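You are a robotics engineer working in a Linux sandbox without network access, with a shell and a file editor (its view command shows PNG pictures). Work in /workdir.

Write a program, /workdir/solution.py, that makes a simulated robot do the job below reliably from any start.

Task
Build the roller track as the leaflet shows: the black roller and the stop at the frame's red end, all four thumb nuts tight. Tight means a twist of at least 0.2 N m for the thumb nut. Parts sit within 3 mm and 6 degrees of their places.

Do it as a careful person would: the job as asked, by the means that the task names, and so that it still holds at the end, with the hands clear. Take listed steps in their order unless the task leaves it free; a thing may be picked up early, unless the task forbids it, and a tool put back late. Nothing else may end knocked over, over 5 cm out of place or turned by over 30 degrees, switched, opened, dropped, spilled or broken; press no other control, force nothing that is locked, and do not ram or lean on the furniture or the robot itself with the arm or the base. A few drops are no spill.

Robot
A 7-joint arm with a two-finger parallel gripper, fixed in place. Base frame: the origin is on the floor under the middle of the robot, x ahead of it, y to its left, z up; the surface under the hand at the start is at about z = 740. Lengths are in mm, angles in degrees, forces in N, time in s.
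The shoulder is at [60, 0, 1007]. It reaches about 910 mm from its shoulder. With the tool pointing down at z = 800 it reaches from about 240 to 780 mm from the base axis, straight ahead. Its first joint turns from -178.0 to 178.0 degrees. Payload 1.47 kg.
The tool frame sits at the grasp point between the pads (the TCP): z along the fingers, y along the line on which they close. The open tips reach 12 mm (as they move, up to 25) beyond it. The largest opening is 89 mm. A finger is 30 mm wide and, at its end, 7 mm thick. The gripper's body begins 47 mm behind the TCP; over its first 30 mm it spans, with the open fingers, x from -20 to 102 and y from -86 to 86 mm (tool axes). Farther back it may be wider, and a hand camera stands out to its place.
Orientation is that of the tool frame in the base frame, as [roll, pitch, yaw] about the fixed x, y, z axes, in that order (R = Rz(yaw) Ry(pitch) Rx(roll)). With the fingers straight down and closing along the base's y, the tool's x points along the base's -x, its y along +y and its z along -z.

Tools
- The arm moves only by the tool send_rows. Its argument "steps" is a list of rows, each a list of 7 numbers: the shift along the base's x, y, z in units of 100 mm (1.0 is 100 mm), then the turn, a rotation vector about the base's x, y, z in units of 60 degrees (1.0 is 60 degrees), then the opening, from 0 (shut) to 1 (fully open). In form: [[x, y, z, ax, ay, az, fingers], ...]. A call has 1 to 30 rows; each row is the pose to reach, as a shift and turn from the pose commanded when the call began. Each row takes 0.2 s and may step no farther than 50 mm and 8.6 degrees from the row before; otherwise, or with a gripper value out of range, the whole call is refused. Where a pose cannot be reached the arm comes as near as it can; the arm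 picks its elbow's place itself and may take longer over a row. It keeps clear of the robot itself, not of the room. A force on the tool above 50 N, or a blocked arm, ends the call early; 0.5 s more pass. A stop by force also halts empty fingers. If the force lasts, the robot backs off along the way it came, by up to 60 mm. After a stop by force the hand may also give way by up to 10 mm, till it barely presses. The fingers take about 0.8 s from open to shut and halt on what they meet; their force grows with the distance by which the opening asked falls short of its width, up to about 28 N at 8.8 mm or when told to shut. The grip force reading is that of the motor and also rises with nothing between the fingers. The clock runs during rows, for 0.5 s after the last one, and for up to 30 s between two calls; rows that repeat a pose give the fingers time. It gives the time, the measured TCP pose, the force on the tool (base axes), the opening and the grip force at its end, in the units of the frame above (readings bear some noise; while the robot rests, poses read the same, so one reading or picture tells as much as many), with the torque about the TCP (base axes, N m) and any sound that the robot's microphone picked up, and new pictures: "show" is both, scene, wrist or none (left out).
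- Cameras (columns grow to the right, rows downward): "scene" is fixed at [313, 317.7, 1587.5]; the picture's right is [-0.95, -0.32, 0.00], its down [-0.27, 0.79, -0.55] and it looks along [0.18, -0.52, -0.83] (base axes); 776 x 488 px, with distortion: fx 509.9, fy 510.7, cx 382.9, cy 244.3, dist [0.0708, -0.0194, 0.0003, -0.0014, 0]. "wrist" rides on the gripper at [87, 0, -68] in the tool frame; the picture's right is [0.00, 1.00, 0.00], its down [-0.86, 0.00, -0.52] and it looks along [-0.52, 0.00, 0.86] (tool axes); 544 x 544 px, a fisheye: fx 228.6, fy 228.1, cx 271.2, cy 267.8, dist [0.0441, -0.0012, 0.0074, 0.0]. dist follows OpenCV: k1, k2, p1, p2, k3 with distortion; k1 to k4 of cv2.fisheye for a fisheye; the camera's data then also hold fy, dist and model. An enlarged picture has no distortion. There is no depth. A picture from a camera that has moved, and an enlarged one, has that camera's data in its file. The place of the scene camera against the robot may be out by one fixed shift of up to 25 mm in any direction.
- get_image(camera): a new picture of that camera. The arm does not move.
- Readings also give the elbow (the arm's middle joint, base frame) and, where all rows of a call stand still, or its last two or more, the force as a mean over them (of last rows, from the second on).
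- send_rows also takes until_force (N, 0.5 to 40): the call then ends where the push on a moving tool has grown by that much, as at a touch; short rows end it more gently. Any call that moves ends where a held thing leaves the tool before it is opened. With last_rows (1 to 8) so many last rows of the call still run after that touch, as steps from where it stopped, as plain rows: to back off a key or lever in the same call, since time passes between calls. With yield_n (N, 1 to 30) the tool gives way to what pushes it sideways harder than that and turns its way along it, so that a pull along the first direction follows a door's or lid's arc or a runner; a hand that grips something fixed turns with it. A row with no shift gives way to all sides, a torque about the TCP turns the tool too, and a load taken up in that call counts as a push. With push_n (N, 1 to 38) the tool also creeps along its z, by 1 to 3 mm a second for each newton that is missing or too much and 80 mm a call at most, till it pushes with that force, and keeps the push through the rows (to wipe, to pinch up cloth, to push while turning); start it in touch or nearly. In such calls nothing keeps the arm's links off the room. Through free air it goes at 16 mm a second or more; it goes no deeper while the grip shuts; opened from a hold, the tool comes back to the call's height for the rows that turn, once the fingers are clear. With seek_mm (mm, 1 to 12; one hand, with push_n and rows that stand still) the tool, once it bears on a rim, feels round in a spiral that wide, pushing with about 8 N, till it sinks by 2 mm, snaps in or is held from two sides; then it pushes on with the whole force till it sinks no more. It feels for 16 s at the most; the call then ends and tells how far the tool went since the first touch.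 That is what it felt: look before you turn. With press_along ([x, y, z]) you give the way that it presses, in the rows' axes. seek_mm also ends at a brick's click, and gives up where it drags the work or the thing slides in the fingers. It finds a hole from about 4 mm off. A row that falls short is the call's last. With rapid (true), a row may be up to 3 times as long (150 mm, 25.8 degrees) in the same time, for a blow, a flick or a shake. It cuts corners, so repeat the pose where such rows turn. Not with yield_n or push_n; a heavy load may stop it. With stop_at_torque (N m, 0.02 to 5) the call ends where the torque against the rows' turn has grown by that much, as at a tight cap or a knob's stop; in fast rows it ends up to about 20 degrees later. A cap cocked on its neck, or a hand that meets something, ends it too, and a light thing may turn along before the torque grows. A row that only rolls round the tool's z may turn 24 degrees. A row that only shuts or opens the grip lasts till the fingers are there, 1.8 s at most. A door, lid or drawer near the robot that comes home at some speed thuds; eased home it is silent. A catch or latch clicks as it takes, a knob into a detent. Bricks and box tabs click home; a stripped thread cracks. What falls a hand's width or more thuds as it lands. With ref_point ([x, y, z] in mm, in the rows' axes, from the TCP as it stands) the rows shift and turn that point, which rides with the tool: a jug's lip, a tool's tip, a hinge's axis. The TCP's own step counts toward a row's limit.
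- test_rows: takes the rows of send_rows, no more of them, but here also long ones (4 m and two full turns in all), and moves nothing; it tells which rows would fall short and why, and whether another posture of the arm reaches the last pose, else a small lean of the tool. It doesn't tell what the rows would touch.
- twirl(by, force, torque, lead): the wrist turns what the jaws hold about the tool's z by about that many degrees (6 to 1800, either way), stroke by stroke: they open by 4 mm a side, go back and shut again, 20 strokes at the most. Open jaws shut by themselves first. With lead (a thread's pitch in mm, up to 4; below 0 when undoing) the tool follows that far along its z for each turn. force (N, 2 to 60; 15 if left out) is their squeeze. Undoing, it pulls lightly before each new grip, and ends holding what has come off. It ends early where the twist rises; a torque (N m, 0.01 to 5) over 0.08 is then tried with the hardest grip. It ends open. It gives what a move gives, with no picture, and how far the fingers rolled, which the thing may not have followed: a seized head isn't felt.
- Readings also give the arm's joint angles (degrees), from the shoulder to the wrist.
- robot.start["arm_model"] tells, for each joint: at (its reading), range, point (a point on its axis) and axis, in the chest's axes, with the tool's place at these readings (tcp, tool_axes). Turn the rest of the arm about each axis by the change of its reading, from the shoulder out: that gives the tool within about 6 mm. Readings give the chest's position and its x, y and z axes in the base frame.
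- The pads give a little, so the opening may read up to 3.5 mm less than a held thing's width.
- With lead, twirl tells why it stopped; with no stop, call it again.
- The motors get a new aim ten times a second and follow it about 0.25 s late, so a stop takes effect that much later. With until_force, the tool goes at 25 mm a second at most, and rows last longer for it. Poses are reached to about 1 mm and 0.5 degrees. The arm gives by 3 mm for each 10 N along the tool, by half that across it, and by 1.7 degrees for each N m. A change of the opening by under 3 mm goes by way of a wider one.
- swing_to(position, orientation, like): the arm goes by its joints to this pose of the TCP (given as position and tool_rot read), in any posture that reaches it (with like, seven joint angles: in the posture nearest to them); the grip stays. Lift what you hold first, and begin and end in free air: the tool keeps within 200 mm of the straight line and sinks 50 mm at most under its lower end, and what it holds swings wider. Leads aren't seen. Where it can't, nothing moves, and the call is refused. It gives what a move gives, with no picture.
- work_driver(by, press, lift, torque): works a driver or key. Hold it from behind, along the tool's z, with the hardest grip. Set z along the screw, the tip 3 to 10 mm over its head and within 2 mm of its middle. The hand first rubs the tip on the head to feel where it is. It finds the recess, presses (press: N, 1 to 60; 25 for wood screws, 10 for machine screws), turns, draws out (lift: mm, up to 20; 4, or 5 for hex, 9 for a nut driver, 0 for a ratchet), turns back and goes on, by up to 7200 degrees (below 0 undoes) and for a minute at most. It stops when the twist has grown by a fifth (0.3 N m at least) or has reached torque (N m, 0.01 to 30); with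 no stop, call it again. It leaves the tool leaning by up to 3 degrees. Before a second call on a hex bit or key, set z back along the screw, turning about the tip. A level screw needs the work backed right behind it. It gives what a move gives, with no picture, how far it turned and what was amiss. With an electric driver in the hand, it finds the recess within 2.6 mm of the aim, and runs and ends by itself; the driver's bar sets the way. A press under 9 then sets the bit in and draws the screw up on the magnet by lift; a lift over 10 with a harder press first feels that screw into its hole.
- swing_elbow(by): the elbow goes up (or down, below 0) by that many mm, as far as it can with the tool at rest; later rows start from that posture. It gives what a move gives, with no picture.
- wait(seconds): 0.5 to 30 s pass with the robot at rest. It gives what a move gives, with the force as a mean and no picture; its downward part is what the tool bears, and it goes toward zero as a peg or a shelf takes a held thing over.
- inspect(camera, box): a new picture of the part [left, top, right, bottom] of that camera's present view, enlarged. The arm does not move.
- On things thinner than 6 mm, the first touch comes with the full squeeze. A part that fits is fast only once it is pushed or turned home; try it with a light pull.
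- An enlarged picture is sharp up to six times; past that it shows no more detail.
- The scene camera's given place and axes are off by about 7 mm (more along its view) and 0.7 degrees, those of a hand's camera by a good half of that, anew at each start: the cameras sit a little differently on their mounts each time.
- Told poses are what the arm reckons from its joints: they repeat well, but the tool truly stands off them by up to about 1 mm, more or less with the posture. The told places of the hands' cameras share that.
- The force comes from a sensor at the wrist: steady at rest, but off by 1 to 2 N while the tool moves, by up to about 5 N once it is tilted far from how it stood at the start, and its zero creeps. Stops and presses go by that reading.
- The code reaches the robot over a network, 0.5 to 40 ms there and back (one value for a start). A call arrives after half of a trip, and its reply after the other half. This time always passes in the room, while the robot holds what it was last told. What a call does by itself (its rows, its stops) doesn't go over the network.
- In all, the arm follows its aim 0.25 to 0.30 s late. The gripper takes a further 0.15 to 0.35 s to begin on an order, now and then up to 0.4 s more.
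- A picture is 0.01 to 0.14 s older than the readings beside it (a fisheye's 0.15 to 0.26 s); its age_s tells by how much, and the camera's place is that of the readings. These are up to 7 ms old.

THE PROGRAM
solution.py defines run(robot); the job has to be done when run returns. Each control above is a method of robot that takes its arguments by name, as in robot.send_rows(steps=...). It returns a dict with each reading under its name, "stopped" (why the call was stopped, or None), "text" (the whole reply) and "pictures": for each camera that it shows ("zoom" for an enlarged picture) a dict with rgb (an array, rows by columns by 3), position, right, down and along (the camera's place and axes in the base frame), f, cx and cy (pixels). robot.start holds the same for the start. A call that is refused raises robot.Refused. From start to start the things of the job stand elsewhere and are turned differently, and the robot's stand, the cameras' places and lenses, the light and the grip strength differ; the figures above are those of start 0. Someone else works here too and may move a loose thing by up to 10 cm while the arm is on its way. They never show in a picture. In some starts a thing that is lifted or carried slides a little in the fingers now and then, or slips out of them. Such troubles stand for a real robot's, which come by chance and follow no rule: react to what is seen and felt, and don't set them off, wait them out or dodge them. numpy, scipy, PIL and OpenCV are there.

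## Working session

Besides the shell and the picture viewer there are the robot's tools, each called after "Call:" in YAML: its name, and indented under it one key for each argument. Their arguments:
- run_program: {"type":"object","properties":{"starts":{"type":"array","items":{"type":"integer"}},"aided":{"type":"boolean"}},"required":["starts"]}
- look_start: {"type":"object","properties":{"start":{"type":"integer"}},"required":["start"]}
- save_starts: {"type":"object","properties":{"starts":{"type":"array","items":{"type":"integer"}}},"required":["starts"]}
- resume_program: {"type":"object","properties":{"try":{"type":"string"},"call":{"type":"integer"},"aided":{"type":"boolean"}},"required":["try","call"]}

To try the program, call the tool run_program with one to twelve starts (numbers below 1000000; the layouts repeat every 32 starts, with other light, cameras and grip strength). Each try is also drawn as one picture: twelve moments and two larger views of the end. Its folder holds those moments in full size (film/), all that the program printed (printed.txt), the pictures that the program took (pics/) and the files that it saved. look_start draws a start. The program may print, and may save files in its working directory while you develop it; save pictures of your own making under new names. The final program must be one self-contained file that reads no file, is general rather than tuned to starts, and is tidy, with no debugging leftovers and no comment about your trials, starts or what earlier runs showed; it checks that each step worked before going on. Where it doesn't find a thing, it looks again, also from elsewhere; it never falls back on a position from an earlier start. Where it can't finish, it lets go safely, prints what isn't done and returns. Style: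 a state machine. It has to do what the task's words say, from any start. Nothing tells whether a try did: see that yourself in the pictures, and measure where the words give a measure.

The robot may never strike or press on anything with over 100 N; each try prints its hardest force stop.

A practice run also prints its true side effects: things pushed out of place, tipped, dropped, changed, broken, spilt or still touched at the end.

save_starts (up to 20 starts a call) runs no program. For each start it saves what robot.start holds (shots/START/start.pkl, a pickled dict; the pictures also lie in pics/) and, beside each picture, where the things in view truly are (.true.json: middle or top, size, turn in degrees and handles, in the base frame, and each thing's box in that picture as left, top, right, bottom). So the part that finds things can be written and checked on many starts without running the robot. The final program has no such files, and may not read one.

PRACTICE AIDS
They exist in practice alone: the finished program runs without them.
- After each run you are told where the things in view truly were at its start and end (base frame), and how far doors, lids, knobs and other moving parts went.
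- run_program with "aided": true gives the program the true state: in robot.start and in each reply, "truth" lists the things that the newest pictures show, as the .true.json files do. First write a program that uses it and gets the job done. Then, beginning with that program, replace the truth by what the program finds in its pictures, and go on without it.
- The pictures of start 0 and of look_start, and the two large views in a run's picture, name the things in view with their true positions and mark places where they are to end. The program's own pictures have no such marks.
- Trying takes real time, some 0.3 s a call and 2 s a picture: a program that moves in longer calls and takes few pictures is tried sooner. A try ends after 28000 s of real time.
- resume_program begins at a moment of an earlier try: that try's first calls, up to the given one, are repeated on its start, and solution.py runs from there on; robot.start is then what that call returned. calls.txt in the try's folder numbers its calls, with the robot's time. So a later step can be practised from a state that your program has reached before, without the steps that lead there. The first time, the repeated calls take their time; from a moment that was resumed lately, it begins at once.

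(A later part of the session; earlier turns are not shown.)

View /workdir/v/m0.png

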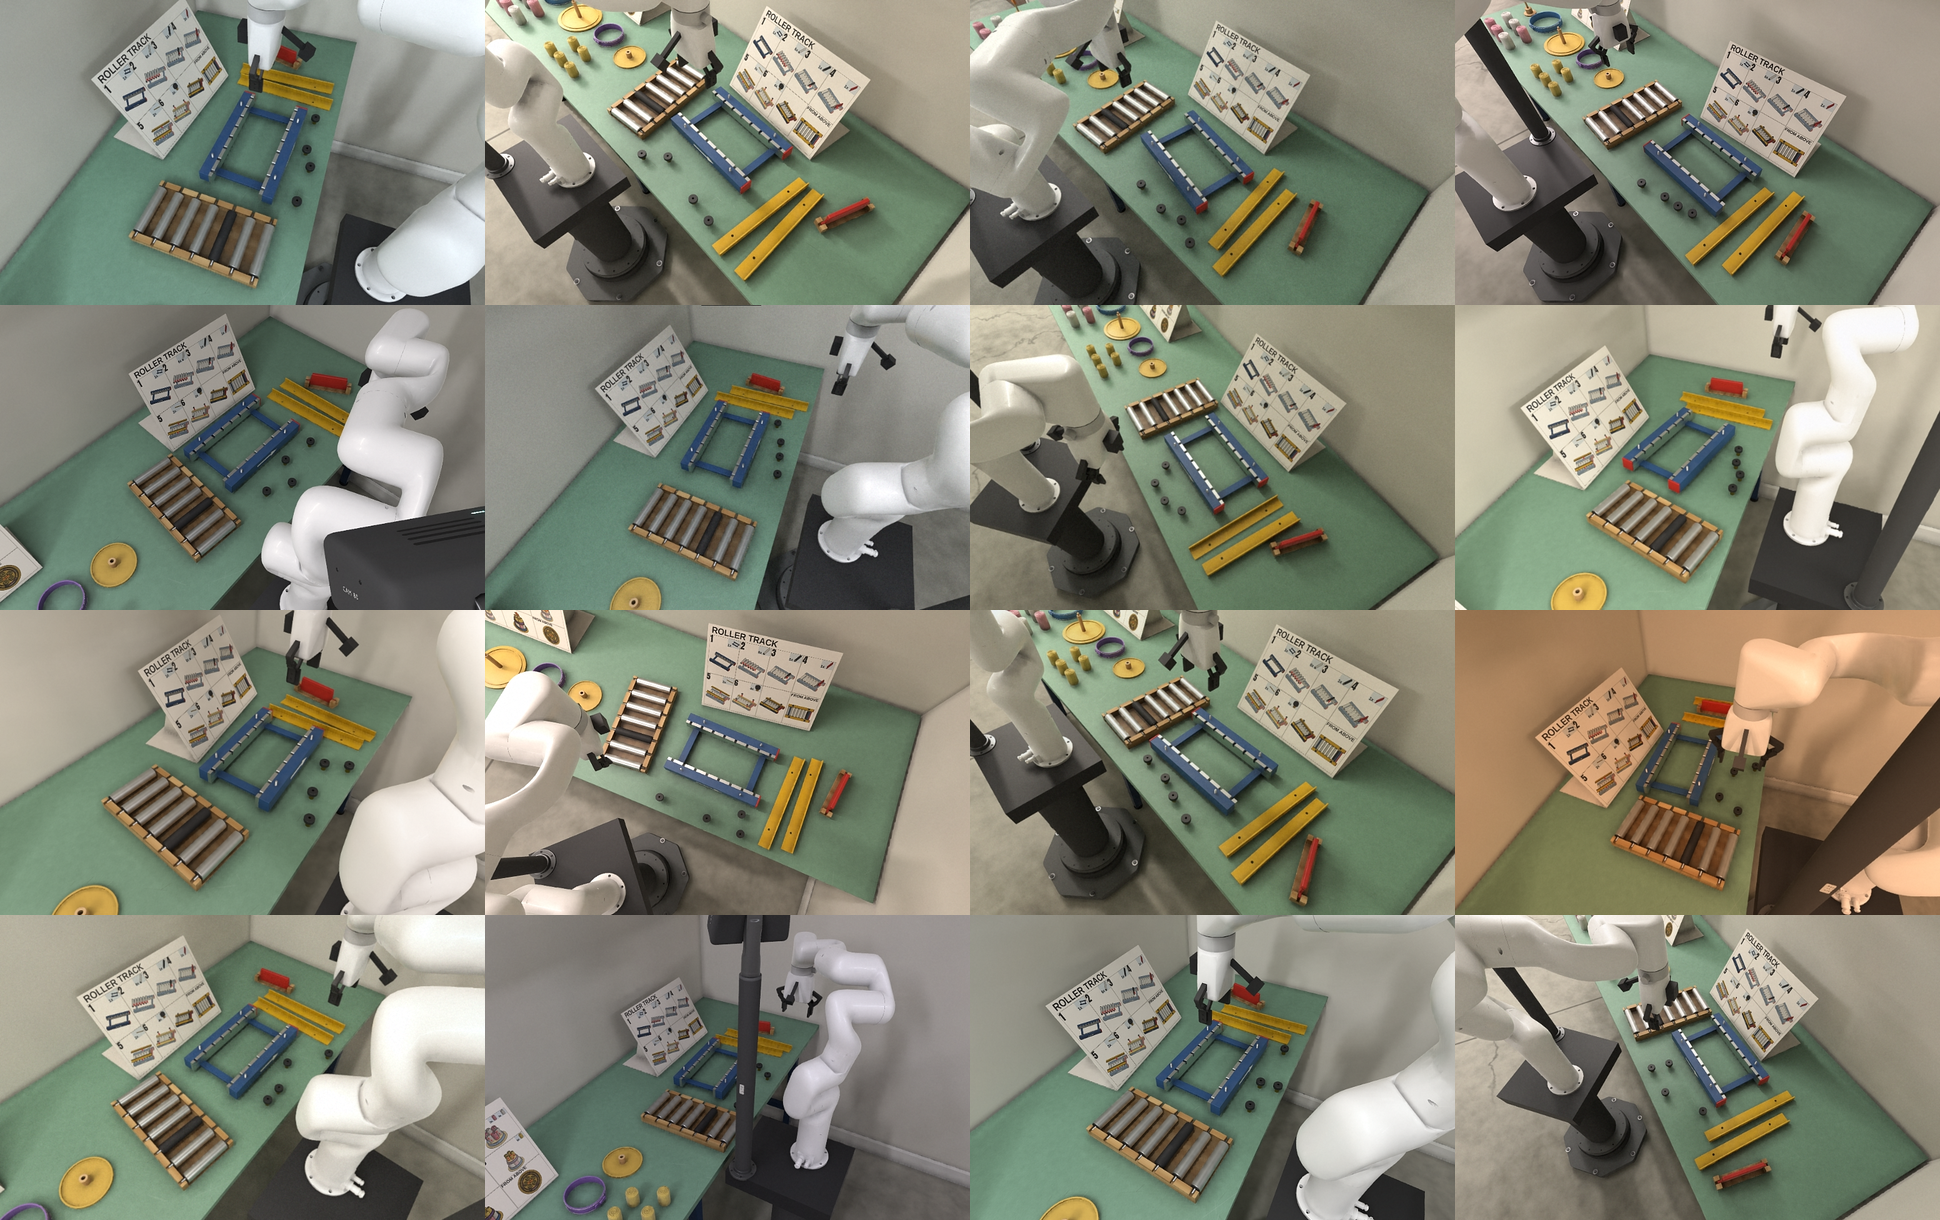

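View /workdir/v/m1.png

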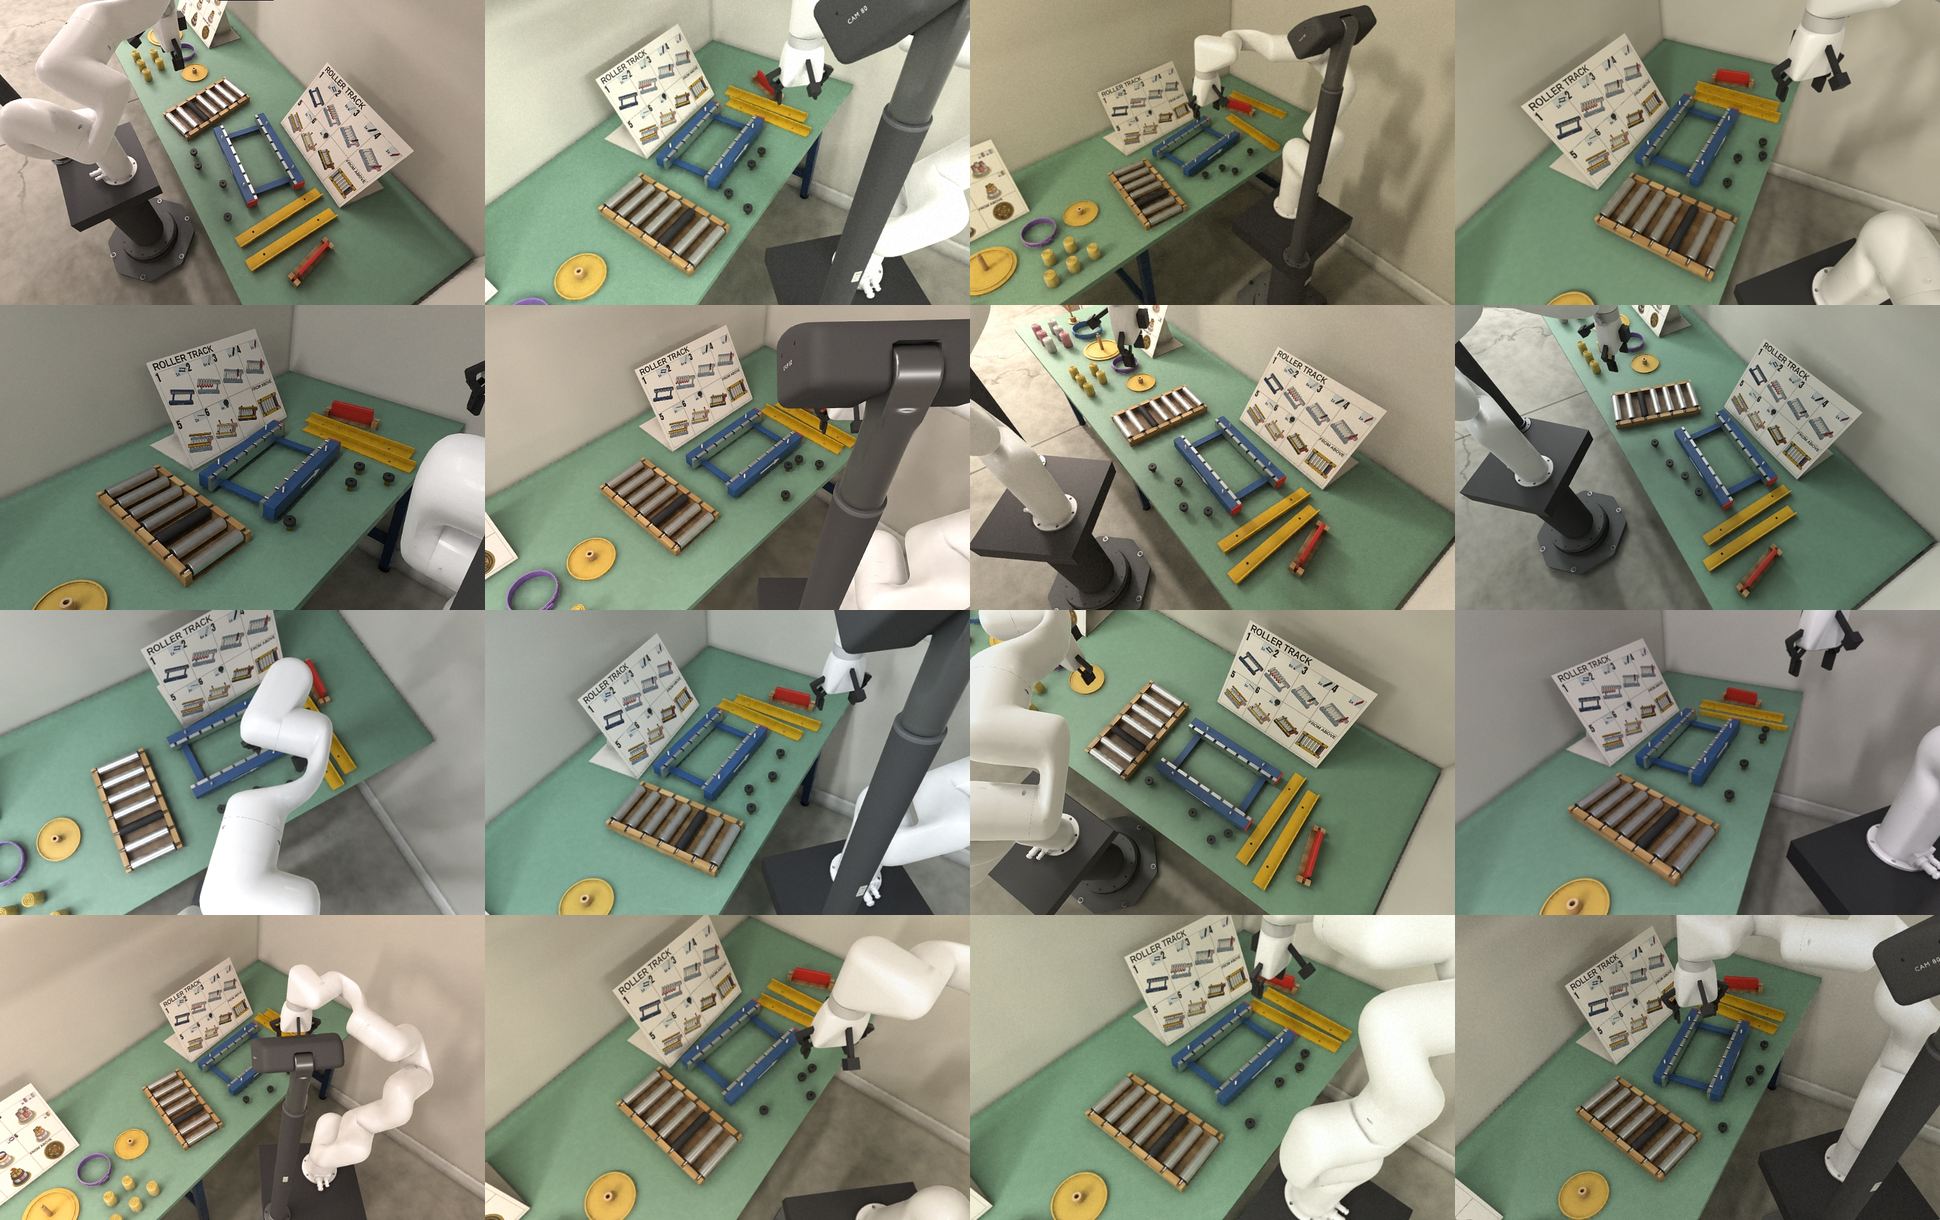

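```bash
cd /workdir; python3 -c "
import json,pickle
for s in range(19,32):
    T={}
    for c in ['scene','wrist']:
        t=json.load(open(f'shots/{s}/pics/000_{c}.true.json'))['things']
        for x in t: T[(x['name'],tuple(x['centre']))]=x
    d=pickle.load(open(f'shots/{s}/start.pkl','rb'))
    print('==',s,d['position'],d['tool_rot'],d['pictures']['scene']['position'],d['joint angles'])
    names=sorted(set(k[0] for k in T))
    for n in names:
        xs=[x for k,x in T.items() if k[0]==n]
        if n=='steel roller': xs=[xs[0],xs[-1]]
        print('  ',n,' '.join(str([int(a) for a in x['centre']])+str(int(x['yaw'])) for x in xs).replace(', ',','))
"; python3 -c "
import numpy,scipy,cv2,PIL;print(numpy.__version__,scipy.__version__,cv2.__version__,PIL.__version__)
import importlib
for m in ['matplotlib','torch','sklearn','skimage','numba','mujoco']:
    try: importlib.import_module(m);print(m,'ok')
    except Exception as e: print(m,'no')
"; which gcc cc g++
```

```text
== 19 [423.1, -35.8, 1062.0] [-180.0, 0.0, -180.0] [ -22.8  387.  1492. ] [73.2, -48.8, -52.2, 120.3, -36.6, 93.8, -149.9]
   brake roller [335,289,763]43
   end stop [897,-123,774]-35
   guide rail [752,-65,750]45 [807,-93,750]45
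   steel roller [258,216,763]43 [490,433,763]43
   thumb nut [483,-34,755]123 [426,118,755]-80 [503,46,755]-127 [536,-63,755]160
   track frame [647,155,773]-46
== 20 [420.8, -192.7, 1030.0] [-180.0, 0.0, -180.0] [-223.1  302.3 1366.9] [-44.0, -13.9, 14.2, 120.7, 3.6, 72.9, 148.8]
   brake roller [410,412,763]42
   end stop [898,-95,774]-35
   guide rail [741,-62,750]45 [804,-84,750]46
   steel roller [330,341,763]42 [568,552,763]42
   thumb nut [410,179,755]39 [544,5,755]76 [612,-36,755]-30 [562,-95,755]100
   track frame [630,189,773]-39
== 21 [456.0, -10.7, 1013.0] [-180.0, 0.1, 179.9] [-387.1  313.1 1747.4] [80.2, -45.5, -61.2, 122.7, -38.9, 84.8, -147.5]
   brake roller [371,469,763]48
   end stop [863,-87,774]-17
   guide rail [757,25,750]47 [791,-31,750]45
   steel roller [300,390,763]48 [514,625,763]48
   thumb nut [428,116,755]-116 [583,53,755]-54 [552,93,755]121 [559,-11,755]-149
   track frame [625,231,773]-44
== 22 [283.9, 341.4, 1098.1] [-180.0, 0.0, 180.0] [ 583.5 -400.8 1582.4] [55.6, -13.3, 1.0, 109.4, 0.2, 83.9, -123.5]
   brake roller [245,432,763]41
   end stop [827,-36,774]-33
   guide rail [709,49,750]41 [736,-22,750]45
   roller rack [285,467,755]41
   steel roller [166,362,763]41 [405,572,763]41
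   thumb nut [320,189,755]34 [452,48,755]178 [419,139,755]-157 [529,41,755]-63
   track frame [572,240,773]-49
== 23 [294.3, 352.6, 1002.1] [180.0, 0.0, -180.0] [ 715.5 -377.1 1671.5] [56.0, -10.0, 0.4, 121.9, 0.1, 68.1, -123.6]
   brake roller [335,376,763]28
   end stop [877,-153,774]-32
   guide rail [824,17,750]46 [842,-57,750]45
   roller rack [382,400,755]28
   steel roller [242,326,763]28 [523,474,763]28
   thumb nut [440,205,755]-19 [519,132,755]-18 [647,46,755]158 [586,95,755]-176
   track frame [702,205,773]-47
== 24 [412.7, -339.2, 1062.6] [179.9, 0.0, -179.9] [ 208.5 -132.6 1814.6] [-70.3, 2.2, 27.0, 99.0, -1.0, 79.1, 136.8]
   brake roller [451,75,763]-4
   end stop [613,-650,774]-97
   guide rail [429,-525,750]-1 [455,-586,750]0
   roller track leaflet [791,-376,873]-85
   steel roller [346,81,763]-4 [663,62,763]-4
   thumb nut [371,-159,755]152 [370,-284,755]-13 [337,-388,755]-154 [369,-443,755]138
   track frame [545,-282,773]-91
== 25 [432.5, -68.1, 1008.6] [180.0, 0.0, -179.9] [-375.7  461.1 1713.8] [71.2, -51.1, -58.9, 125.8, -41.8, 87.7, -152.9]
   brake roller [283,385,763]49
   end stop [779,-102,774]-39
   guide rail [715,51,750]41 [736,-22,750]45
   steel roller [213,305,763]49 [423,544,763]49
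   stop holder [779,-102,753]-39
   thumb nut [387,187,755]-112 [316,201,755]37 [421,99,755]168 [512,40,755]-110
   track frame [577,253,773]-47
== 26 [442.9, 133.8, 1034.0] [-179.9, -0.1, 179.9] [ 214.8 -457.1 1742.6] [90.1, -30.7, -57.1, 119.3, -25.9, 79.9, -138.0]
   brake roller [427,26,763]-1
   end stop [448,-669,774]-79
   guide rail [483,-516,750]-3 [455,-586,750]0
   roller rack [479,25,755]-1
   steel roller [321,28,763]-1 [639,22,763]-1
   thumb nut [345,-305,755]1 [349,-126,755]93 [355,-431,755]-88 [310,-399,755]82
   track frame [502,-297,773]-90
== 27 [385.6, 69.8, 1066.7] [-180.0, 0.0, 180.0] [-176.5  610.6 1360.4] [78.0, -46.3, -43.8, 125.2, -30.0, 91.6, -136.5]
   brake roller [304,502,763]32
   end stop [845,-32,774]-50
   guide rail [713,35,750]-134 [772,13,750]45
   steel roller [215,445,763]32 [483,616,763]32
   thumb nut [339,290,755]38 [446,183,755]-7 [550,50,755]-125 [592,11,755]-50
   track frame [613,287,773]-48
== 28 [381.5, 89.6, 1110.0] [180.0, 0.0, -179.9] [-579.1  285.7 2157.2] [69.4, -37.2, -36.0, 118.3, -20.9, 93.0, -141.9]
   brake roller [297,492,763]34
   end stop [853,-21,774]-64
   guide rail [742,62,750]45 [772,13,750]45
   steel roller [209,433,763]34 [473,610,763]34
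   thumb nut [361,255,755]-25 [409,151,755]-89 [504,63,755]-61 [570,3,755]8
   track frame [588,255,773]-46
== 29 [432.7, 105.4, 1021.0] [-180.0, 0.0, 180.0] [  59.3  398.2 1634.6] [89.5, -39.5, -56.8, 123.8, -32.5, 81.9, -135.2]
   brake roller [367,450,763]41
   end stop [916,-55,774]-24
   guide rail [745,26,750]49 [809,-21,750]46
   steel roller [287,380,763]41 [527,589,763]41
   thumb nut [403,228,755]143 [500,87,755]63 [433,77,755]-174 [527,46,755]49
   track frame [627,256,773]-51
== 30 [424.6, -282.8, 1022.5] [-180.0, 0.0, 180.0] [  83.6  342.  1593. ] [-38.4, -3.2, 0.5, 111.4, 0.0, 71.8, 142.2]
   brake roller [428,118,763]4
   end stop [563,-608,774]-81
   guide rail [401,-460,750]2 [398,-536,750]-2
   roller track leaflet [736,-333,873]-96
   steel roller [322,112,763]4 [639,131,763]4
   thumb nut [282,-52,755]-115 [296,-220,755]-48 [280,-307,755]-139 [295,-365,755]109
   track frame [471,-232,773]-93
== 31 [425.7, 322.5, 1068.5] [-180.0, 0.0, -180.0] [-340.3  566.  1768.9] [39.4, 1.6, 2.0, 98.4, -0.1, 80.0, -138.5]
   brake roller [308,499,763]33
   end stop [866,-3,774]-24
   guide rail [728,80,750]41 [775,31,750]45
   roller rack [351,528,755]33
   steel roller [219,441,763]33 [485,615,763]33
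   thumb nut [259,294,755]-26 [400,150,755]-131 [433,102,755]-60 [532,42,755]-19
   track frame [561,250,773]-38
2.3.5 1.16.1 4.12.0 12.3.0
matplotlib no
torch no
sklearn no
skimage no
numba no
mujoco okwhich: no gcc in (/usr/local/sbin:/usr/local/bin:/usr/sbin:/usr/bin:/sbin:/bin)
which: no cc in (/usr/local/sbin:/usr/local/bin:/usr/sbin:/usr/bin:/sbin:/bin)
which: no g++ in (/usr/local/sbin:/usr/local/bin:/usr/sbin:/usr/bin:/sbin:/bin)
```

```bash
cd /workdir; cat > solution.py <<'EOF'
import numpy as np, os, pickle
from scipy.spatial.transform import Rotation as Rot
def run(robot):
    print(os.getcwd(), os.listdir('.'))
    print([k for k in robot.start.keys()])
    print(dir(robot))
    T={t['name']:t for t in robot.start['truth']} if isinstance(robot.start['truth'],list) else robot.start['truth']
    print(T)
    def z(cam,box):
        r=robot.inspect(camera=cam,box=box)
        p=r['pictures']['zoom']
        print(r['text'],{k:(v if k!='rgb' else v.shape) for k,v in p.items()})
    z('scene',[400,10,650,260])
    z('scene',[405,30,530,155])
    z('scene',[500,70,625,195])
    z('scene',[405,110,530,235])
    z('scene',[470,135,595,260])
    z('scene',[290,140,500,320])
    z('scene',[380,210,500,320])
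    z('scene',[515,290,635,390])
    z('scene',[350,270,560,460])
    z('scene',[190,80,370,230])
    z('scene',[230,220,320,290])
EOF
```

```text
(no output)
```

Call:
run_program:
  starts: [1]
  aided: true

```text
start 1: the program ran to its end; ended at 0 s after 11 calls; force stops 0; side effects: none; picture: runs/004_start1/film.png
truly, at the start (base frame, mm): track frame middle [494.0, -252.0, 773.0], turned -92.0 degrees; steel roller middle [284.0, 38.0, 763.0], turned 7.0 degrees; steel roller middle [337.0, 45.0, 763.0], turned 7.0 degrees; steel roller middle [442.0, 57.0, 763.0], turned 7.0 degrees; steel roller middle [495.0, 63.0, 763.0], turned 7.0 degrees; steel roller middle [547.0, 69.0, 763.0], turned 7.0 degrees; steel roller middle [600.0, 76.0, 763.0], turned 7.0 degrees; brake roller middle [390.0, 51.0, 763.0], turned 7.0 degrees; end stop middle [550.0, -670.0, 774.0], turned -109.0 degrees; guide rail middle [383.0, -507.0, 750.0], turned -4.0 degrees; guide rail middle [385.0, -580.0, 750.0], turned 2.0 degrees; thumb nut middle [296.0, -173.0, 755.0], turned 20.0 degrees; thumb nut middle [242.0, -109.0, 755.0], turned -50.0 degrees; thumb nut middle [260.0, -341.0, 755.0], turned 112.0 degrees; thumb nut middle [249.0, -422.0, 755.0], turned -59.0 degrees; roller track leaflet middle [744.0, -284.0, 873.0], turned -95.0 degrees
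truly, at the end (base frame, mm): track frame middle [494.0, -252.0, 773.0], turned -92.0 degrees; steel roller middle [284.0, 38.0, 763.0], turned 7.0 degrees; steel roller middle [337.0, 45.0, 763.0], turned 7.0 degrees; steel roller middle [442.0, 57.0, 763.0], turned 7.0 degrees; steel roller middle [495.0, 63.0, 763.0], turned 7.0 degrees; steel roller middle [547.0, 69.0, 763.0], turned 7.0 degrees; steel roller middle [600.0, 76.0, 763.0], turned 7.0 degrees; brake roller middle [390.0, 51.0, 763.0], turned 7.0 degrees; end stop middle [550.0, -670.0, 774.0], turned -109.0 degrees; guide rail middle [383.0, -507.0, 750.0], turned -4.0 degrees; guide rail middle [385.0, -580.0, 750.0], turned 2.0 degrees; thumb nut middle [296.0, -173.0, 755.0], turned 20.0 degrees; thumb nut middle [242.0, -109.0, 755.0], turned -50.0 degrees; thumb nut middle [260.0, -341.0, 755.0], turned 112.0 degrees; thumb nut middle [249.0, -422.0, 755.0], turned -59.0 degrees; roller track leaflet middle [744.0, -284.0, 873.0], turned -95.0 degrees
2089.6, 'cx': -311.8, 'cy': 678.9, 'age_s': 0.075, 'rgb': (487, 776, 3)}
3.92 times; it has an f, cx and cy of its own {'position': array([  43. , -709.6, 1667. ]), 'right': array([ 0.7358, -0.6773,  0.    ]), 'down': array([-0.5656, -0.6145, -0.5499]), 'along': array([ 0.3725,  0.4046, -0.8352]), 'f': 2080.2, 'cx': 57.5, 'cy': 523.5, 'age_s': 0.085, 'rgb': (487, 776, 3)}
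3.92 times; it has an f, cx and cy of its own {'position': array([  43. , -709.6, 1667. ]), 'right': array([ 0.7358, -0.6773,  0.    ]), 'down': array([-0.5656, -0.6145, -0.5499]), 'along': array([ 0.3725,  0.4046, -0.8352]), 'f': 2080.2, 'cx': -194.3, 'cy': 425.9, 'age_s': 0.095, 'rgb': (487, 776, 3)}
2.72 times; it has an f, cx and cy of its own {'position': array([  43. , -709.6, 1667. ]), 'right': array([ 0.7358, -0.6773,  0.    ]), 'down': array([-0.5656, -0.6145, -0.5499]), 'along': array([ 0.3725,  0.4046, -0.8352]), 'f': 1442.1, 'cx': 355.0, 'cy': 282.2, 'age_s': 0.072, 'rgb': (487, 776, 3)}
4.44 times; it has an f, cx and cy of its own {'position': array([  43. , -709.6, 1667. ]), 'right': array([ 0.7358, -0.6773,  0.    ]), 'down': array([-0.5656, -0.6145, -0.5499]), 'along': array([ 0.3725,  0.4046, -0.8352]), 'f': 2357.6, 'cx': 134.8, 'cy': 152.1, 'age_s': 0.072, 'rgb': (487, 776, 3)}
4.91 times; it has an f, cx and cy of its own {'position': array([  43. , -709.6, 1667. ]), 'right': array([ 0.7358, -0.6773,  0.    ]), 'down': array([-0.5656, -0.6145, -0.5499]), 'along': array([ 0.3725,  0.4046, -0.8352]), 'f': 2606.9, 'cx': -545.3, 'cy': -221.1, 'age_s': 0.068, 'rgb': (487, 776, 3)}
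2.60 times; it has an f, cx and cy of its own {'position': array([  43. , -709.6, 1667. ]), 'right': array([ 0.7358, -0.6773,  0.    ]), 'down': array([-0.5656, -0.6145, -0.5499]), 'along': array([ 0.3725,  0.4046, -0.8352]), 'f': 1379.7, 'cx': 201.8, 'cy': -66.2, 'age_s': 0.078, 'rgb': (487, 776, 3)}
3.27 times; it has an f, cx and cy of its own {'position': array([  43. , -709.6, 1667. ]), 'right': array([ 0.7358, -0.6773,  0.    ]), 'down': array([-0.5656, -0.6145, -0.5499]), 'along': array([ 0.3725,  0.4046, -0.8352]), 'f': 1737.0, 'cx': 721.2, 'cy': 533.6, 'age_s': 0.098, 'rgb': (487, 776, 3)}
6.98 times; it has an f, cx and cy of its own {'position': array([  43. , -709.6, 1667. ]), 'right': array([ 0.7358, -0.6773,  0.    ]), 'down': array([-0.5656, -0.6145, -0.5499]), 'along': array([ 0.3725,  0.4046, -0.8352]), 'f': 3705.6, 'cx': 1137.4, 'cy': 169.2, 'age_s': 0.085, 'rgb': (487, 776, 3)}
```

```bash
cd /workdir; ls -R runs/004_start1; head -c 1500 runs/004_start1/printed.txt; cat runs/004_start1/calls.txt
```

```text
runs/004_start1:
calls.txt
film
film.png
pics
printed.txt
solution.py

runs/004_start1/film:
00_0s.png
01_0s.png
02_0s.png
03_0s.png
04_0s.png
05_0s.png
06_0s.png
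07_0s.png
08_0s.png
09_0s.png
10_0s.png
11_0s.png

runs/004_start1/pics:
000_scene.json
000_scene.png
000_wrist.json
000_wrist.png
001_zoom.json
001_zoom.png
002_zoom.json
002_zoom.png
003_zoom.json
003_zoom.png
004_zoom.json
004_zoom.png
005_zoom.json
005_zoom.png
006_zoom.json
006_zoom.png
007_zoom.json
007_zoom.png
008_zoom.json
008_zoom.png
009_zoom.json
009_zoom.png
010_zoom.json
010_zoom.png
011_zoom.json
011_zoom.png
/workdir/runs/004_start1 ['.link', 'solution.py', 'printed.txt', 'pics']
['stopped', 'text', 'time', 'position', 'tool_rot', 'contact_force', 'torque', 'width', 'grip_force', 'joint angles', 'elbow', 'chest position', 'chest axes', 'truth', 'pictures', 'arm_model']
['Refused', '__class__', '__delattr__', '__dict__', '__dir__', '__doc__', '__eq__', '__firstlineno__', '__format__', '__ge__', '__getattr__', '__getattribute__', '__getstate__', '__gt__', '__hash__', '__init__', '__init_subclass__', '__le__', '__lt__', '__module__', '__ne__', '__new__', '__reduce__', '__reduce_ex__', '__repr__', '__setattr__', '__sizeof__', '__static_attributes__', '__str__', '__subclasshook__', '__weakref__', '_answer', '_n', 'start']
{'track frame': {'name': 'track frame', 'centre': [494.0, -252.0, 773.0], 'size': [350.0, 222.0, 66.0], 'yaw': -92.0, 'tilt': 0, 'foot_top_z': [740.0, 806.0]}, 'steel roller': {'name': 'steel roller', 'centre': [600.0, 76.0, 763.0], 'size': [28.0, 159.0, 28.0], 'yaw': 7.0, 'tilt': 15, 'foot_top_z': [746.0, 780.0]}, 'brake roller': {'name': 'brake roller', 'centre': [390.0, 51.0, 763.0], 'size': [28.0, 159.0, 28.0], 'yaw': 7.0, 'tilt': 15, 'foot_top_z': [746.0, 780.0]}, 'end stop': {'name': 'end stop', 'centre': [550.0, -670.0, 774.0], 'size': [12.0, 159.0, 54.0], 'yaw': -109.0, 'tilt': 0, 'foot_top_z': [747.0, 801.0]}, 'guide rail': {'name':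 'guide rail', 'centre': [385.0, -580.0, 750.0], 'size': [344.0, 38.0, 20.0], 'yaw': 2.0, 'tilt': 0, 'foot_top_z': [740.0, 760.01 0.0 s inspect
2 0.1 s inspect
3 0.1 s inspect
4 0.1 s inspect
5 0.1 s inspect
6 0.1 s inspect
7 0.1 s inspect
8 0.1 s inspect
9 0.1 s inspect
10 0.1 s inspect
11 0.2 s inspect
```

View /workdir/runs/004_start1/pics/002_zoom.png

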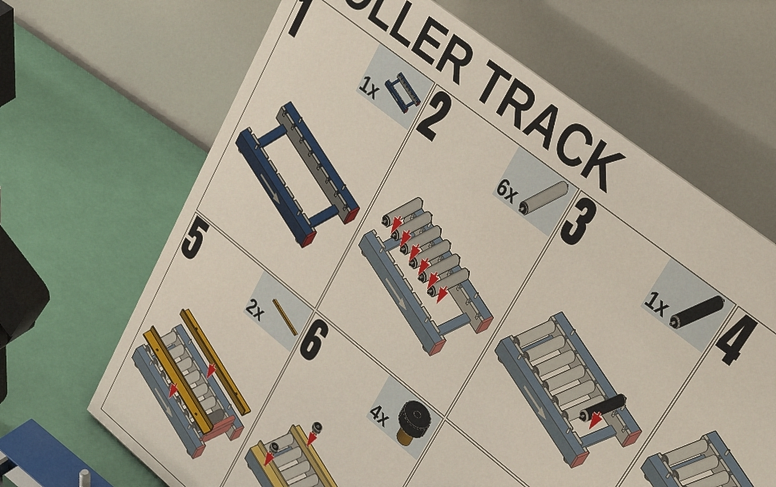

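View /workdir/runs/004_start1/pics/005_zoom.png

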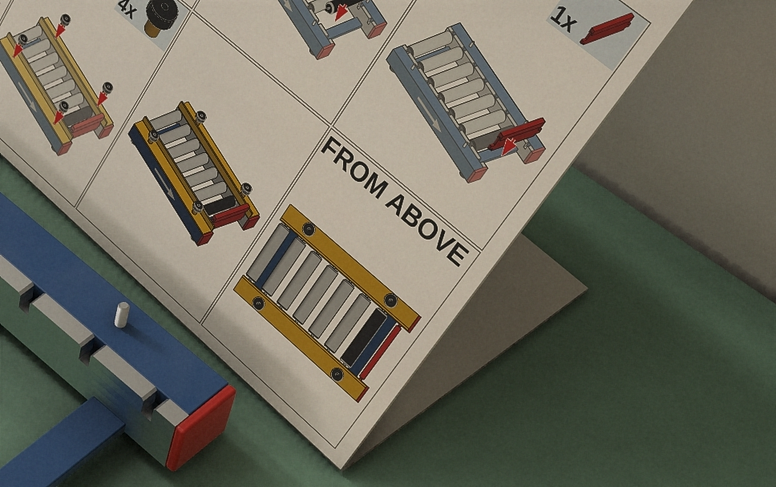

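View /workdir/runs/004_start1/pics/007_zoom.png

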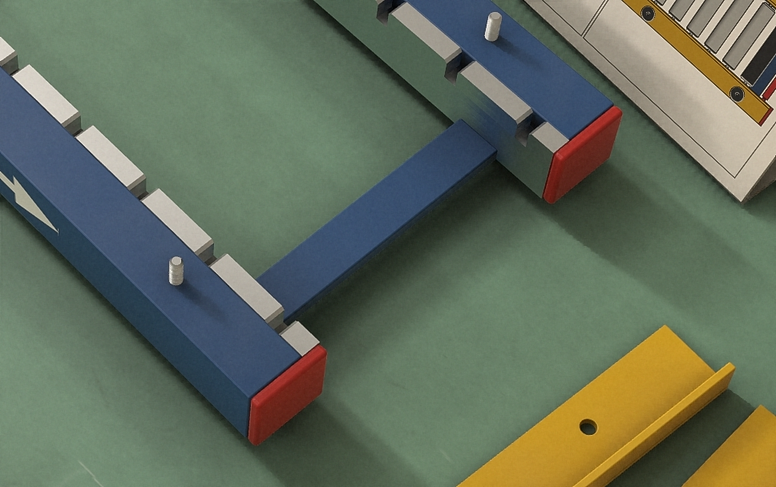

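View /workdir/runs/004_start1/pics/008_zoom.png

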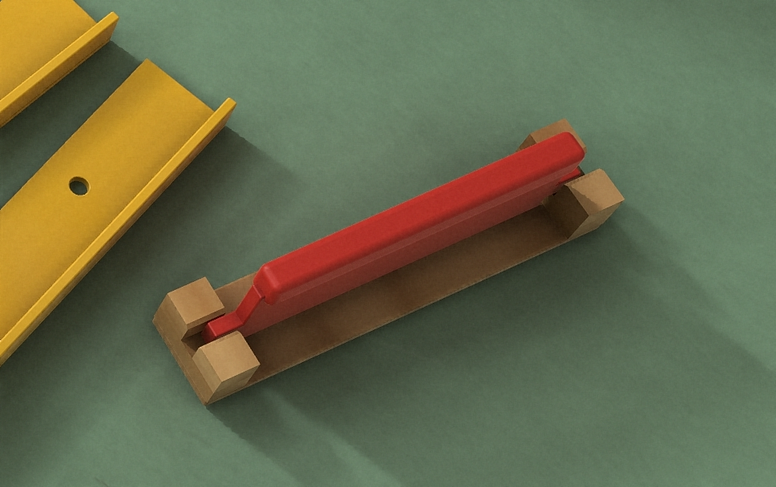

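View /workdir/runs/004_start1/pics/009_zoom.png

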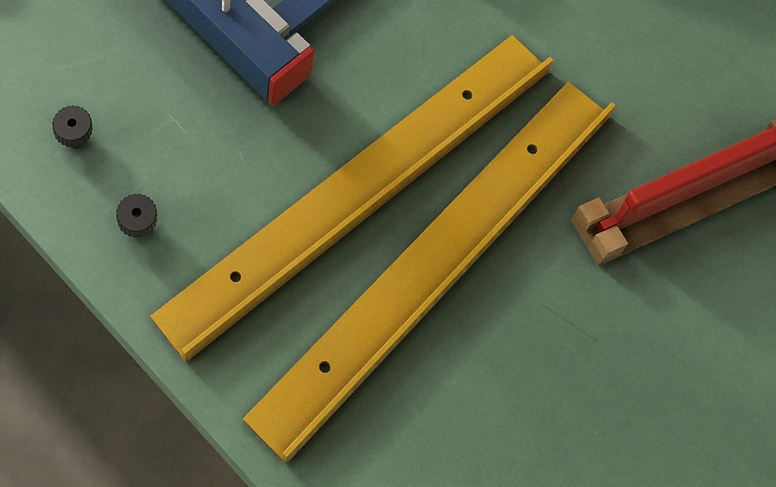

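```bash
cd /workdir; mkdir -p dev; cat > dev/lib0.py <<'EOF'
import numpy as np, pickle, cv2
from scipy.spatial.transform import Rotation as Rot
def Rof(rpy): return Rot.from_euler('xyz', rpy, degrees=True).as_matrix()
def down(yaw, tilt=0):
    c,s=np.cos(np.radians(yaw)),np.sin(np.radians(yaw))
    return np.array([[c,s,0],[s,-c,0],[0,0,-1.]])@Rot.from_euler('y',tilt,degrees=True).as_matrix()
def project(pic,P):
    d=np.atleast_2d(P)-pic['position']
    x,y,z=d@pic['right'],d@pic['down'],d@pic['along']
    if pic.get('model')=='fisheye':
        r=np.hypot(x,y)+1e-9; t=np.arctan2(r,z); k=pic['dist']
        td=t*(1+k[0]*t**2+k[1]*t**4+k[2]*t**6+k[3]*t**8)
        return np.c_[pic['f']*td*x/r+pic['cx'],pic['fy']*td*y/r+pic['cy']]
    return np.c_[pic['f']*x/z+pic['cx'],pic.get('fy',pic['f'])*y/z+pic['cy']]
class Bot:
    def __init__(s,robot):
        s.r=robot; s.last=robot.start; s.open=1.0; s.log=[]; s.wr=robot.start['pictures'].get('wrist')
    @property
    def p(s): return np.array(s.last['position'])
    @property
    def R(s): return Rof(s.last['tool_rot'])
    def say(s,tag=''):
        l=s.last
        print(tag,'t',l['time'],l['position'],l['tool_rot'],'F',l['contact_force'],'T',l['torque'],'w',l['width'],l['grip_force'],'q',l['joint angles'],l['stopped'])
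    def move(s,p=None,R=None,op=None,step=45,astep=8,hold=0,**kw):
        p=s.p if p is None else np.array(p,float); R=s.R if R is None else R
        if op is not None: s.open=op
        while True:
            d=p-s.p; w=np.degrees(Rot.from_matrix(R@s.R.T).as_rotvec())
            n=int(max(1,np.ceil(np.linalg.norm(d)/step),np.ceil(np.linalg.norm(w)/astep)))
            rows=[[*(d*k/n/100),*(w*k/n/60),s.open] for k in range(1,min(n,30)+1)]
            rows+=[rows[-1]]*min(hold,30-len(rows))
            s.last=s.r.send_rows(steps=[[float(a) for a in r] for r in rows],**kw)
            if n<=30 or s.last['stopped']: return s.last
    def swing(s,p,R,like=None):
        kw={} if like is None else dict(like=[float(a) for a in like])
        s.last=s.r.swing_to(position=[float(a) for a in p],orientation=[float(a) for a in Rot.from_matrix(R).as_euler('xyz',degrees=True)],**kw)
    def pic(s,tag=''):
        r=s.r.get_image(camera='wrist'); s.wr=r['pictures']['wrist']
        s.log.append((tag,s.wr,s.p,s.R,r.get('truth'))); print('pic',tag,s.r._n); return s.wr
    def zoom(s,P,half,tag=''):
        pic=dict(s.r.start['pictures']['wrist'])
        R=s.R; pic['position']=s.p+R@[87,0,-68]; pic['right']=R@[0,1,0]; pic['down']=R@[-.857,0,-.515]; pic['along']=R@[-.515,0,.857]
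        u,v=project(pic,np.array(P,float))[0]
        r=s.r.inspect(camera='wrist',box=[int(max(0,u-half)),int(max(0,v-half)),int(min(544,u+half)),int(min(544,v+half))])
        z=r['pictures']['zoom']
        s.log.append((tag,z,s.p,s.R,r.get('truth'))); print('zoom',tag,s.r._n,(u,v),r['text'],{k:(v if k!='rgb' else v.shape) for k,v in z.items()}); return z
    def save(s): pickle.dump(s.log,open('log.pkl','wb'))
EOF
cat dev/lib0.py > solution.py; cat >> solution.py <<'EOF'
def run(robot):
    b=Bot(robot)
    r=robot.get_image(camera='wrist'); print(r.keys(), r['text'])
    # frame from above
    b.move([494,-252,950],down(180)); b.say(); b.pic('frame')
    b.zoom([494,-252,790],150,'frame')
    b.move([494,-380,850],down(180)); b.say(); b.pic('frame')
    b.zoom([420,-380,790],70,'slots near'); b.zoom([565,-380,790],45,'slots far')
    b.move([390,-340,830],down(180)); b.say(); b.pic('nut')
    b.zoom([260,-341,755],45,'nut side'); b.zoom([400,-355,795],45,'stud')
    b.move([390,-340,900]); b.move([450,-300,950],down(-135)); b.move([420,-100,950],down(-83));b.say()
    b.move([390,51,830]); b.say(); b.pic('rack')
    b.zoom([400,-25,763],70,'roller near end'); b.zoom([380,125,763],45,'roller far end')
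    b.move([390,51,950]); b.say(); b.pic('rack'); b.zoom([440,51,763],150,'rack')
    b.move([420,-540,950],down(-90)); b.say(); b.pic('rails')
    b.move([500,-560,830],down(-90)); b.say(); b.pic('stop')
    b.zoom([550,-670,774],120,'stop'); b.zoom([480,-646,765],60,'stop end')
    b.move([420,-540,900],down(-45)); b.move([420,-540,900],down(0)); b.move([530,-545,800],down(0)); b.say(); b.pic('rail ends')
    b.zoom([555,-545,750],100,'rail ends')
    b.move(op=0,hold=6); b.say(); b.pic('shut'); b.zoom(b.p,80,'shut')
    b.move(op=0.4,hold=6); b.say(); b.pic('0.4'); b.zoom(b.p,100,'0.4')
    b.save()
EOF
```

```text
(no output)
```

Call:
run_program:
  starts: [1]
  aided: true

```text
start 1: the program ran to its end; ended at 29 s after 39 calls; force stops 0; side effects: none; picture: runs/005_start1/film.png
truly, at the start (base frame, mm): track frame middle [494.0, -252.0, 773.0], turned -92.0 degrees; steel roller middle [284.0, 38.0, 763.0], turned 7.0 degrees; steel roller middle [337.0, 45.0, 763.0], turned 7.0 degrees; steel roller middle [442.0, 57.0, 763.0], turned 7.0 degrees; steel roller middle [495.0, 63.0, 763.0], turned 7.0 degrees; steel roller middle [547.0, 69.0, 763.0], turned 7.0 degrees; steel roller middle [600.0, 76.0, 763.0], turned 7.0 degrees; brake roller middle [390.0, 51.0, 763.0], turned 7.0 degrees; end stop middle [550.0, -670.0, 774.0], turned -109.0 degrees; guide rail middle [383.0, -507.0, 750.0], turned -4.0 degrees; guide rail middle [385.0, -580.0, 750.0], turned 2.0 degrees; thumb nut middle [296.0, -173.0, 755.0], turned 20.0 degrees; thumb nut middle [242.0, -109.0, 755.0], turned -50.0 degrees; thumb nut middle [260.0, -341.0, 755.0], turned 112.0 degrees; thumb nut middle [249.0, -422.0, 755.0], turned -59.0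 degrees; roller track leaflet middle [744.0, -284.0, 873.0], turned -95.0 degrees
truly, at the end (base frame, mm): track frame middle [494.0, -252.0, 773.0], turned -92.0 degrees; steel roller middle [284.0, 38.0, 763.0], turned 7.0 degrees; steel roller middle [442.0, 57.0, 763.0], turned 7.0 degrees; steel roller middle [495.0, 63.0, 763.0], turned 7.0 degrees; steel roller middle [547.0, 69.0, 763.0], turned 7.0 degrees; steel roller middle [600.0, 76.0, 763.0], turned 7.0 degrees; end stop middle [550.0, -670.0, 774.0], turned -109.0 degrees; guide rail middle [383.0, -507.0, 750.0], turned -4.0 degrees; guide rail middle [385.0, -580.0, 750.0], turned 2.0 degrees; thumb nut middle [296.0, -173.0, 755.0], turned 20.0 degrees; thumb nut middle [242.0, -109.0, 755.0], turned -50.0 degrees; thumb nut middle [260.0, -341.0, 755.0], turned 112.0 degrees; thumb nut middle [249.0, -422.0, 755.0], turned -59.0 degrees; stop holder middle [550.0, -670.0, 753.0], turned -109.0 degrees; roller track leaflet middle [744.0, -284.0, 873.0], turned -95.0 degrees
.08, -0.02, 0.01] w 88.7 0.0 q [-50.3, 63.5, -3.7, 41.8, 3.3, 74.8, 37.1] None
pic stop 27
zoom stop 28 (np.float64(174.82495843202014), np.float64(105.57900108427742)) 1.03 times; it has an f, cx and cy of its own {'position': array([ 501. , -646.4,  896.6]), 'right': array([-1.    , -0.0028,  0.0013]), 'down': array([-0.0017,  0.8571,  0.5151]), 'along': array([-0.0026,  0.5151, -0.8571]), 'f': 235.2, 'cx': 504.1, 'cy': 504.1, 'age_s': 0.234, 'rgb': (544, 544, 3)}
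zoom stop end 29 (np.float64(308.9018291717732), np.float64(145.3822510710946)) 3.07 times; it has an f, cx and cy of its own {'position': array([ 501. , -646.4,  896.3]), 'right': array([-1.    , -0.0028,  0.0015]), 'down': array([-0.0016,  0.8569,  0.5154]), 'along': array([-0.0028,  0.5154, -0.8569]), 'f': 701.5, 'cx': 119.9, 'cy': 741.9, 'age_s': 0.22, 'rgb': (544, 544, 3)}
 t 23.4 [529.3, -545.8, 800.4] [179.9, 0.0, 0.0] F [0.0, -0.2, -0.3] T [0.03, 0.01, 0.0] w 88.7 0.0 q [-52.5, 69.9, 10.0, 35.2, -9.8, 75.4, -46.5] None
pic rail ends 33
zoom rail ends 34 (np.float64(269.67598861902064), np.float64(253.3441573425927)) 2.36 times; it has an f, cx and cy of its own {'position': array([ 616.3, -546.1,  868.2]), 'right': array([-2.0e-04, -1.0e+00,  1.8e-03]), 'down': array([-0.8562,  0.0011,  0.5167]), 'along': array([-0.5167, -0.0015, -0.8562]), 'f': 540.5, 'cx': 278.7, 'cy': 316.7, 'age_s': 0.23, 'rgb': (544, 544, 3)}
 t 26.3 [529.1, -546.0, 800.2] [-180.0, 0.0, -0.1] F [0.0, 0.3, -0.5] T [-0.05, 0.0, 0.01] w 0.0 19.4 q [-52.5, 69.9, 10.0, 35.1, -9.8, 75.4, -46.5] None
pic shut 36
zoom shut 37 (np.float64(271.2000000000001), np.float64(351.83892201116294)) 2.75 times; it has an f, cx and cy of its own {'position': array([ 616.1, -546.3,  868. ]), 'right': array([-6.0e-04, -1.0e+00,  1.5e-03]), 'down': array([-0.8562,  0.0013,  0.5168]), 'along': array([-0.5168, -0.001 , -0.8562]), 'f': 628.0, 'cx': 272.5, 'cy': -8.8, 'age_s': 0.249, 'rgb': (544, 544, 3)}
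 t 28.9 [529.1, -546.0, 800.2] [-180.0, 0.0, -0.1] F [0.3, 0.2, -0.2] T [-0.02, 0.04, 0.01] w 36.0 0.0 q [-52.5, 69.9, 10.0, 35.1, -9.8, 75.4, -46.5] None
pic 0.4 39
zoom 0.4 40 (np.float64(271.2000000000001), np.float64(351.83892201116294)) 2.05 times; it has an f, cx and cy of its own {'position': array([ 616.1, -546.3,  868. ]), 'right': array([-7.0e-04, -1.0e+00,  1.5e-03]), 'down': array([-0.8562,  0.0013,  0.5168]), 'along': array([-0.5168, -0.001 , -0.8562]), 'f': 468.2, 'cx': 272.4, 'cy': 40.4, 'age_s': 0.247, 'rgb': (544, 544, 3)}
```

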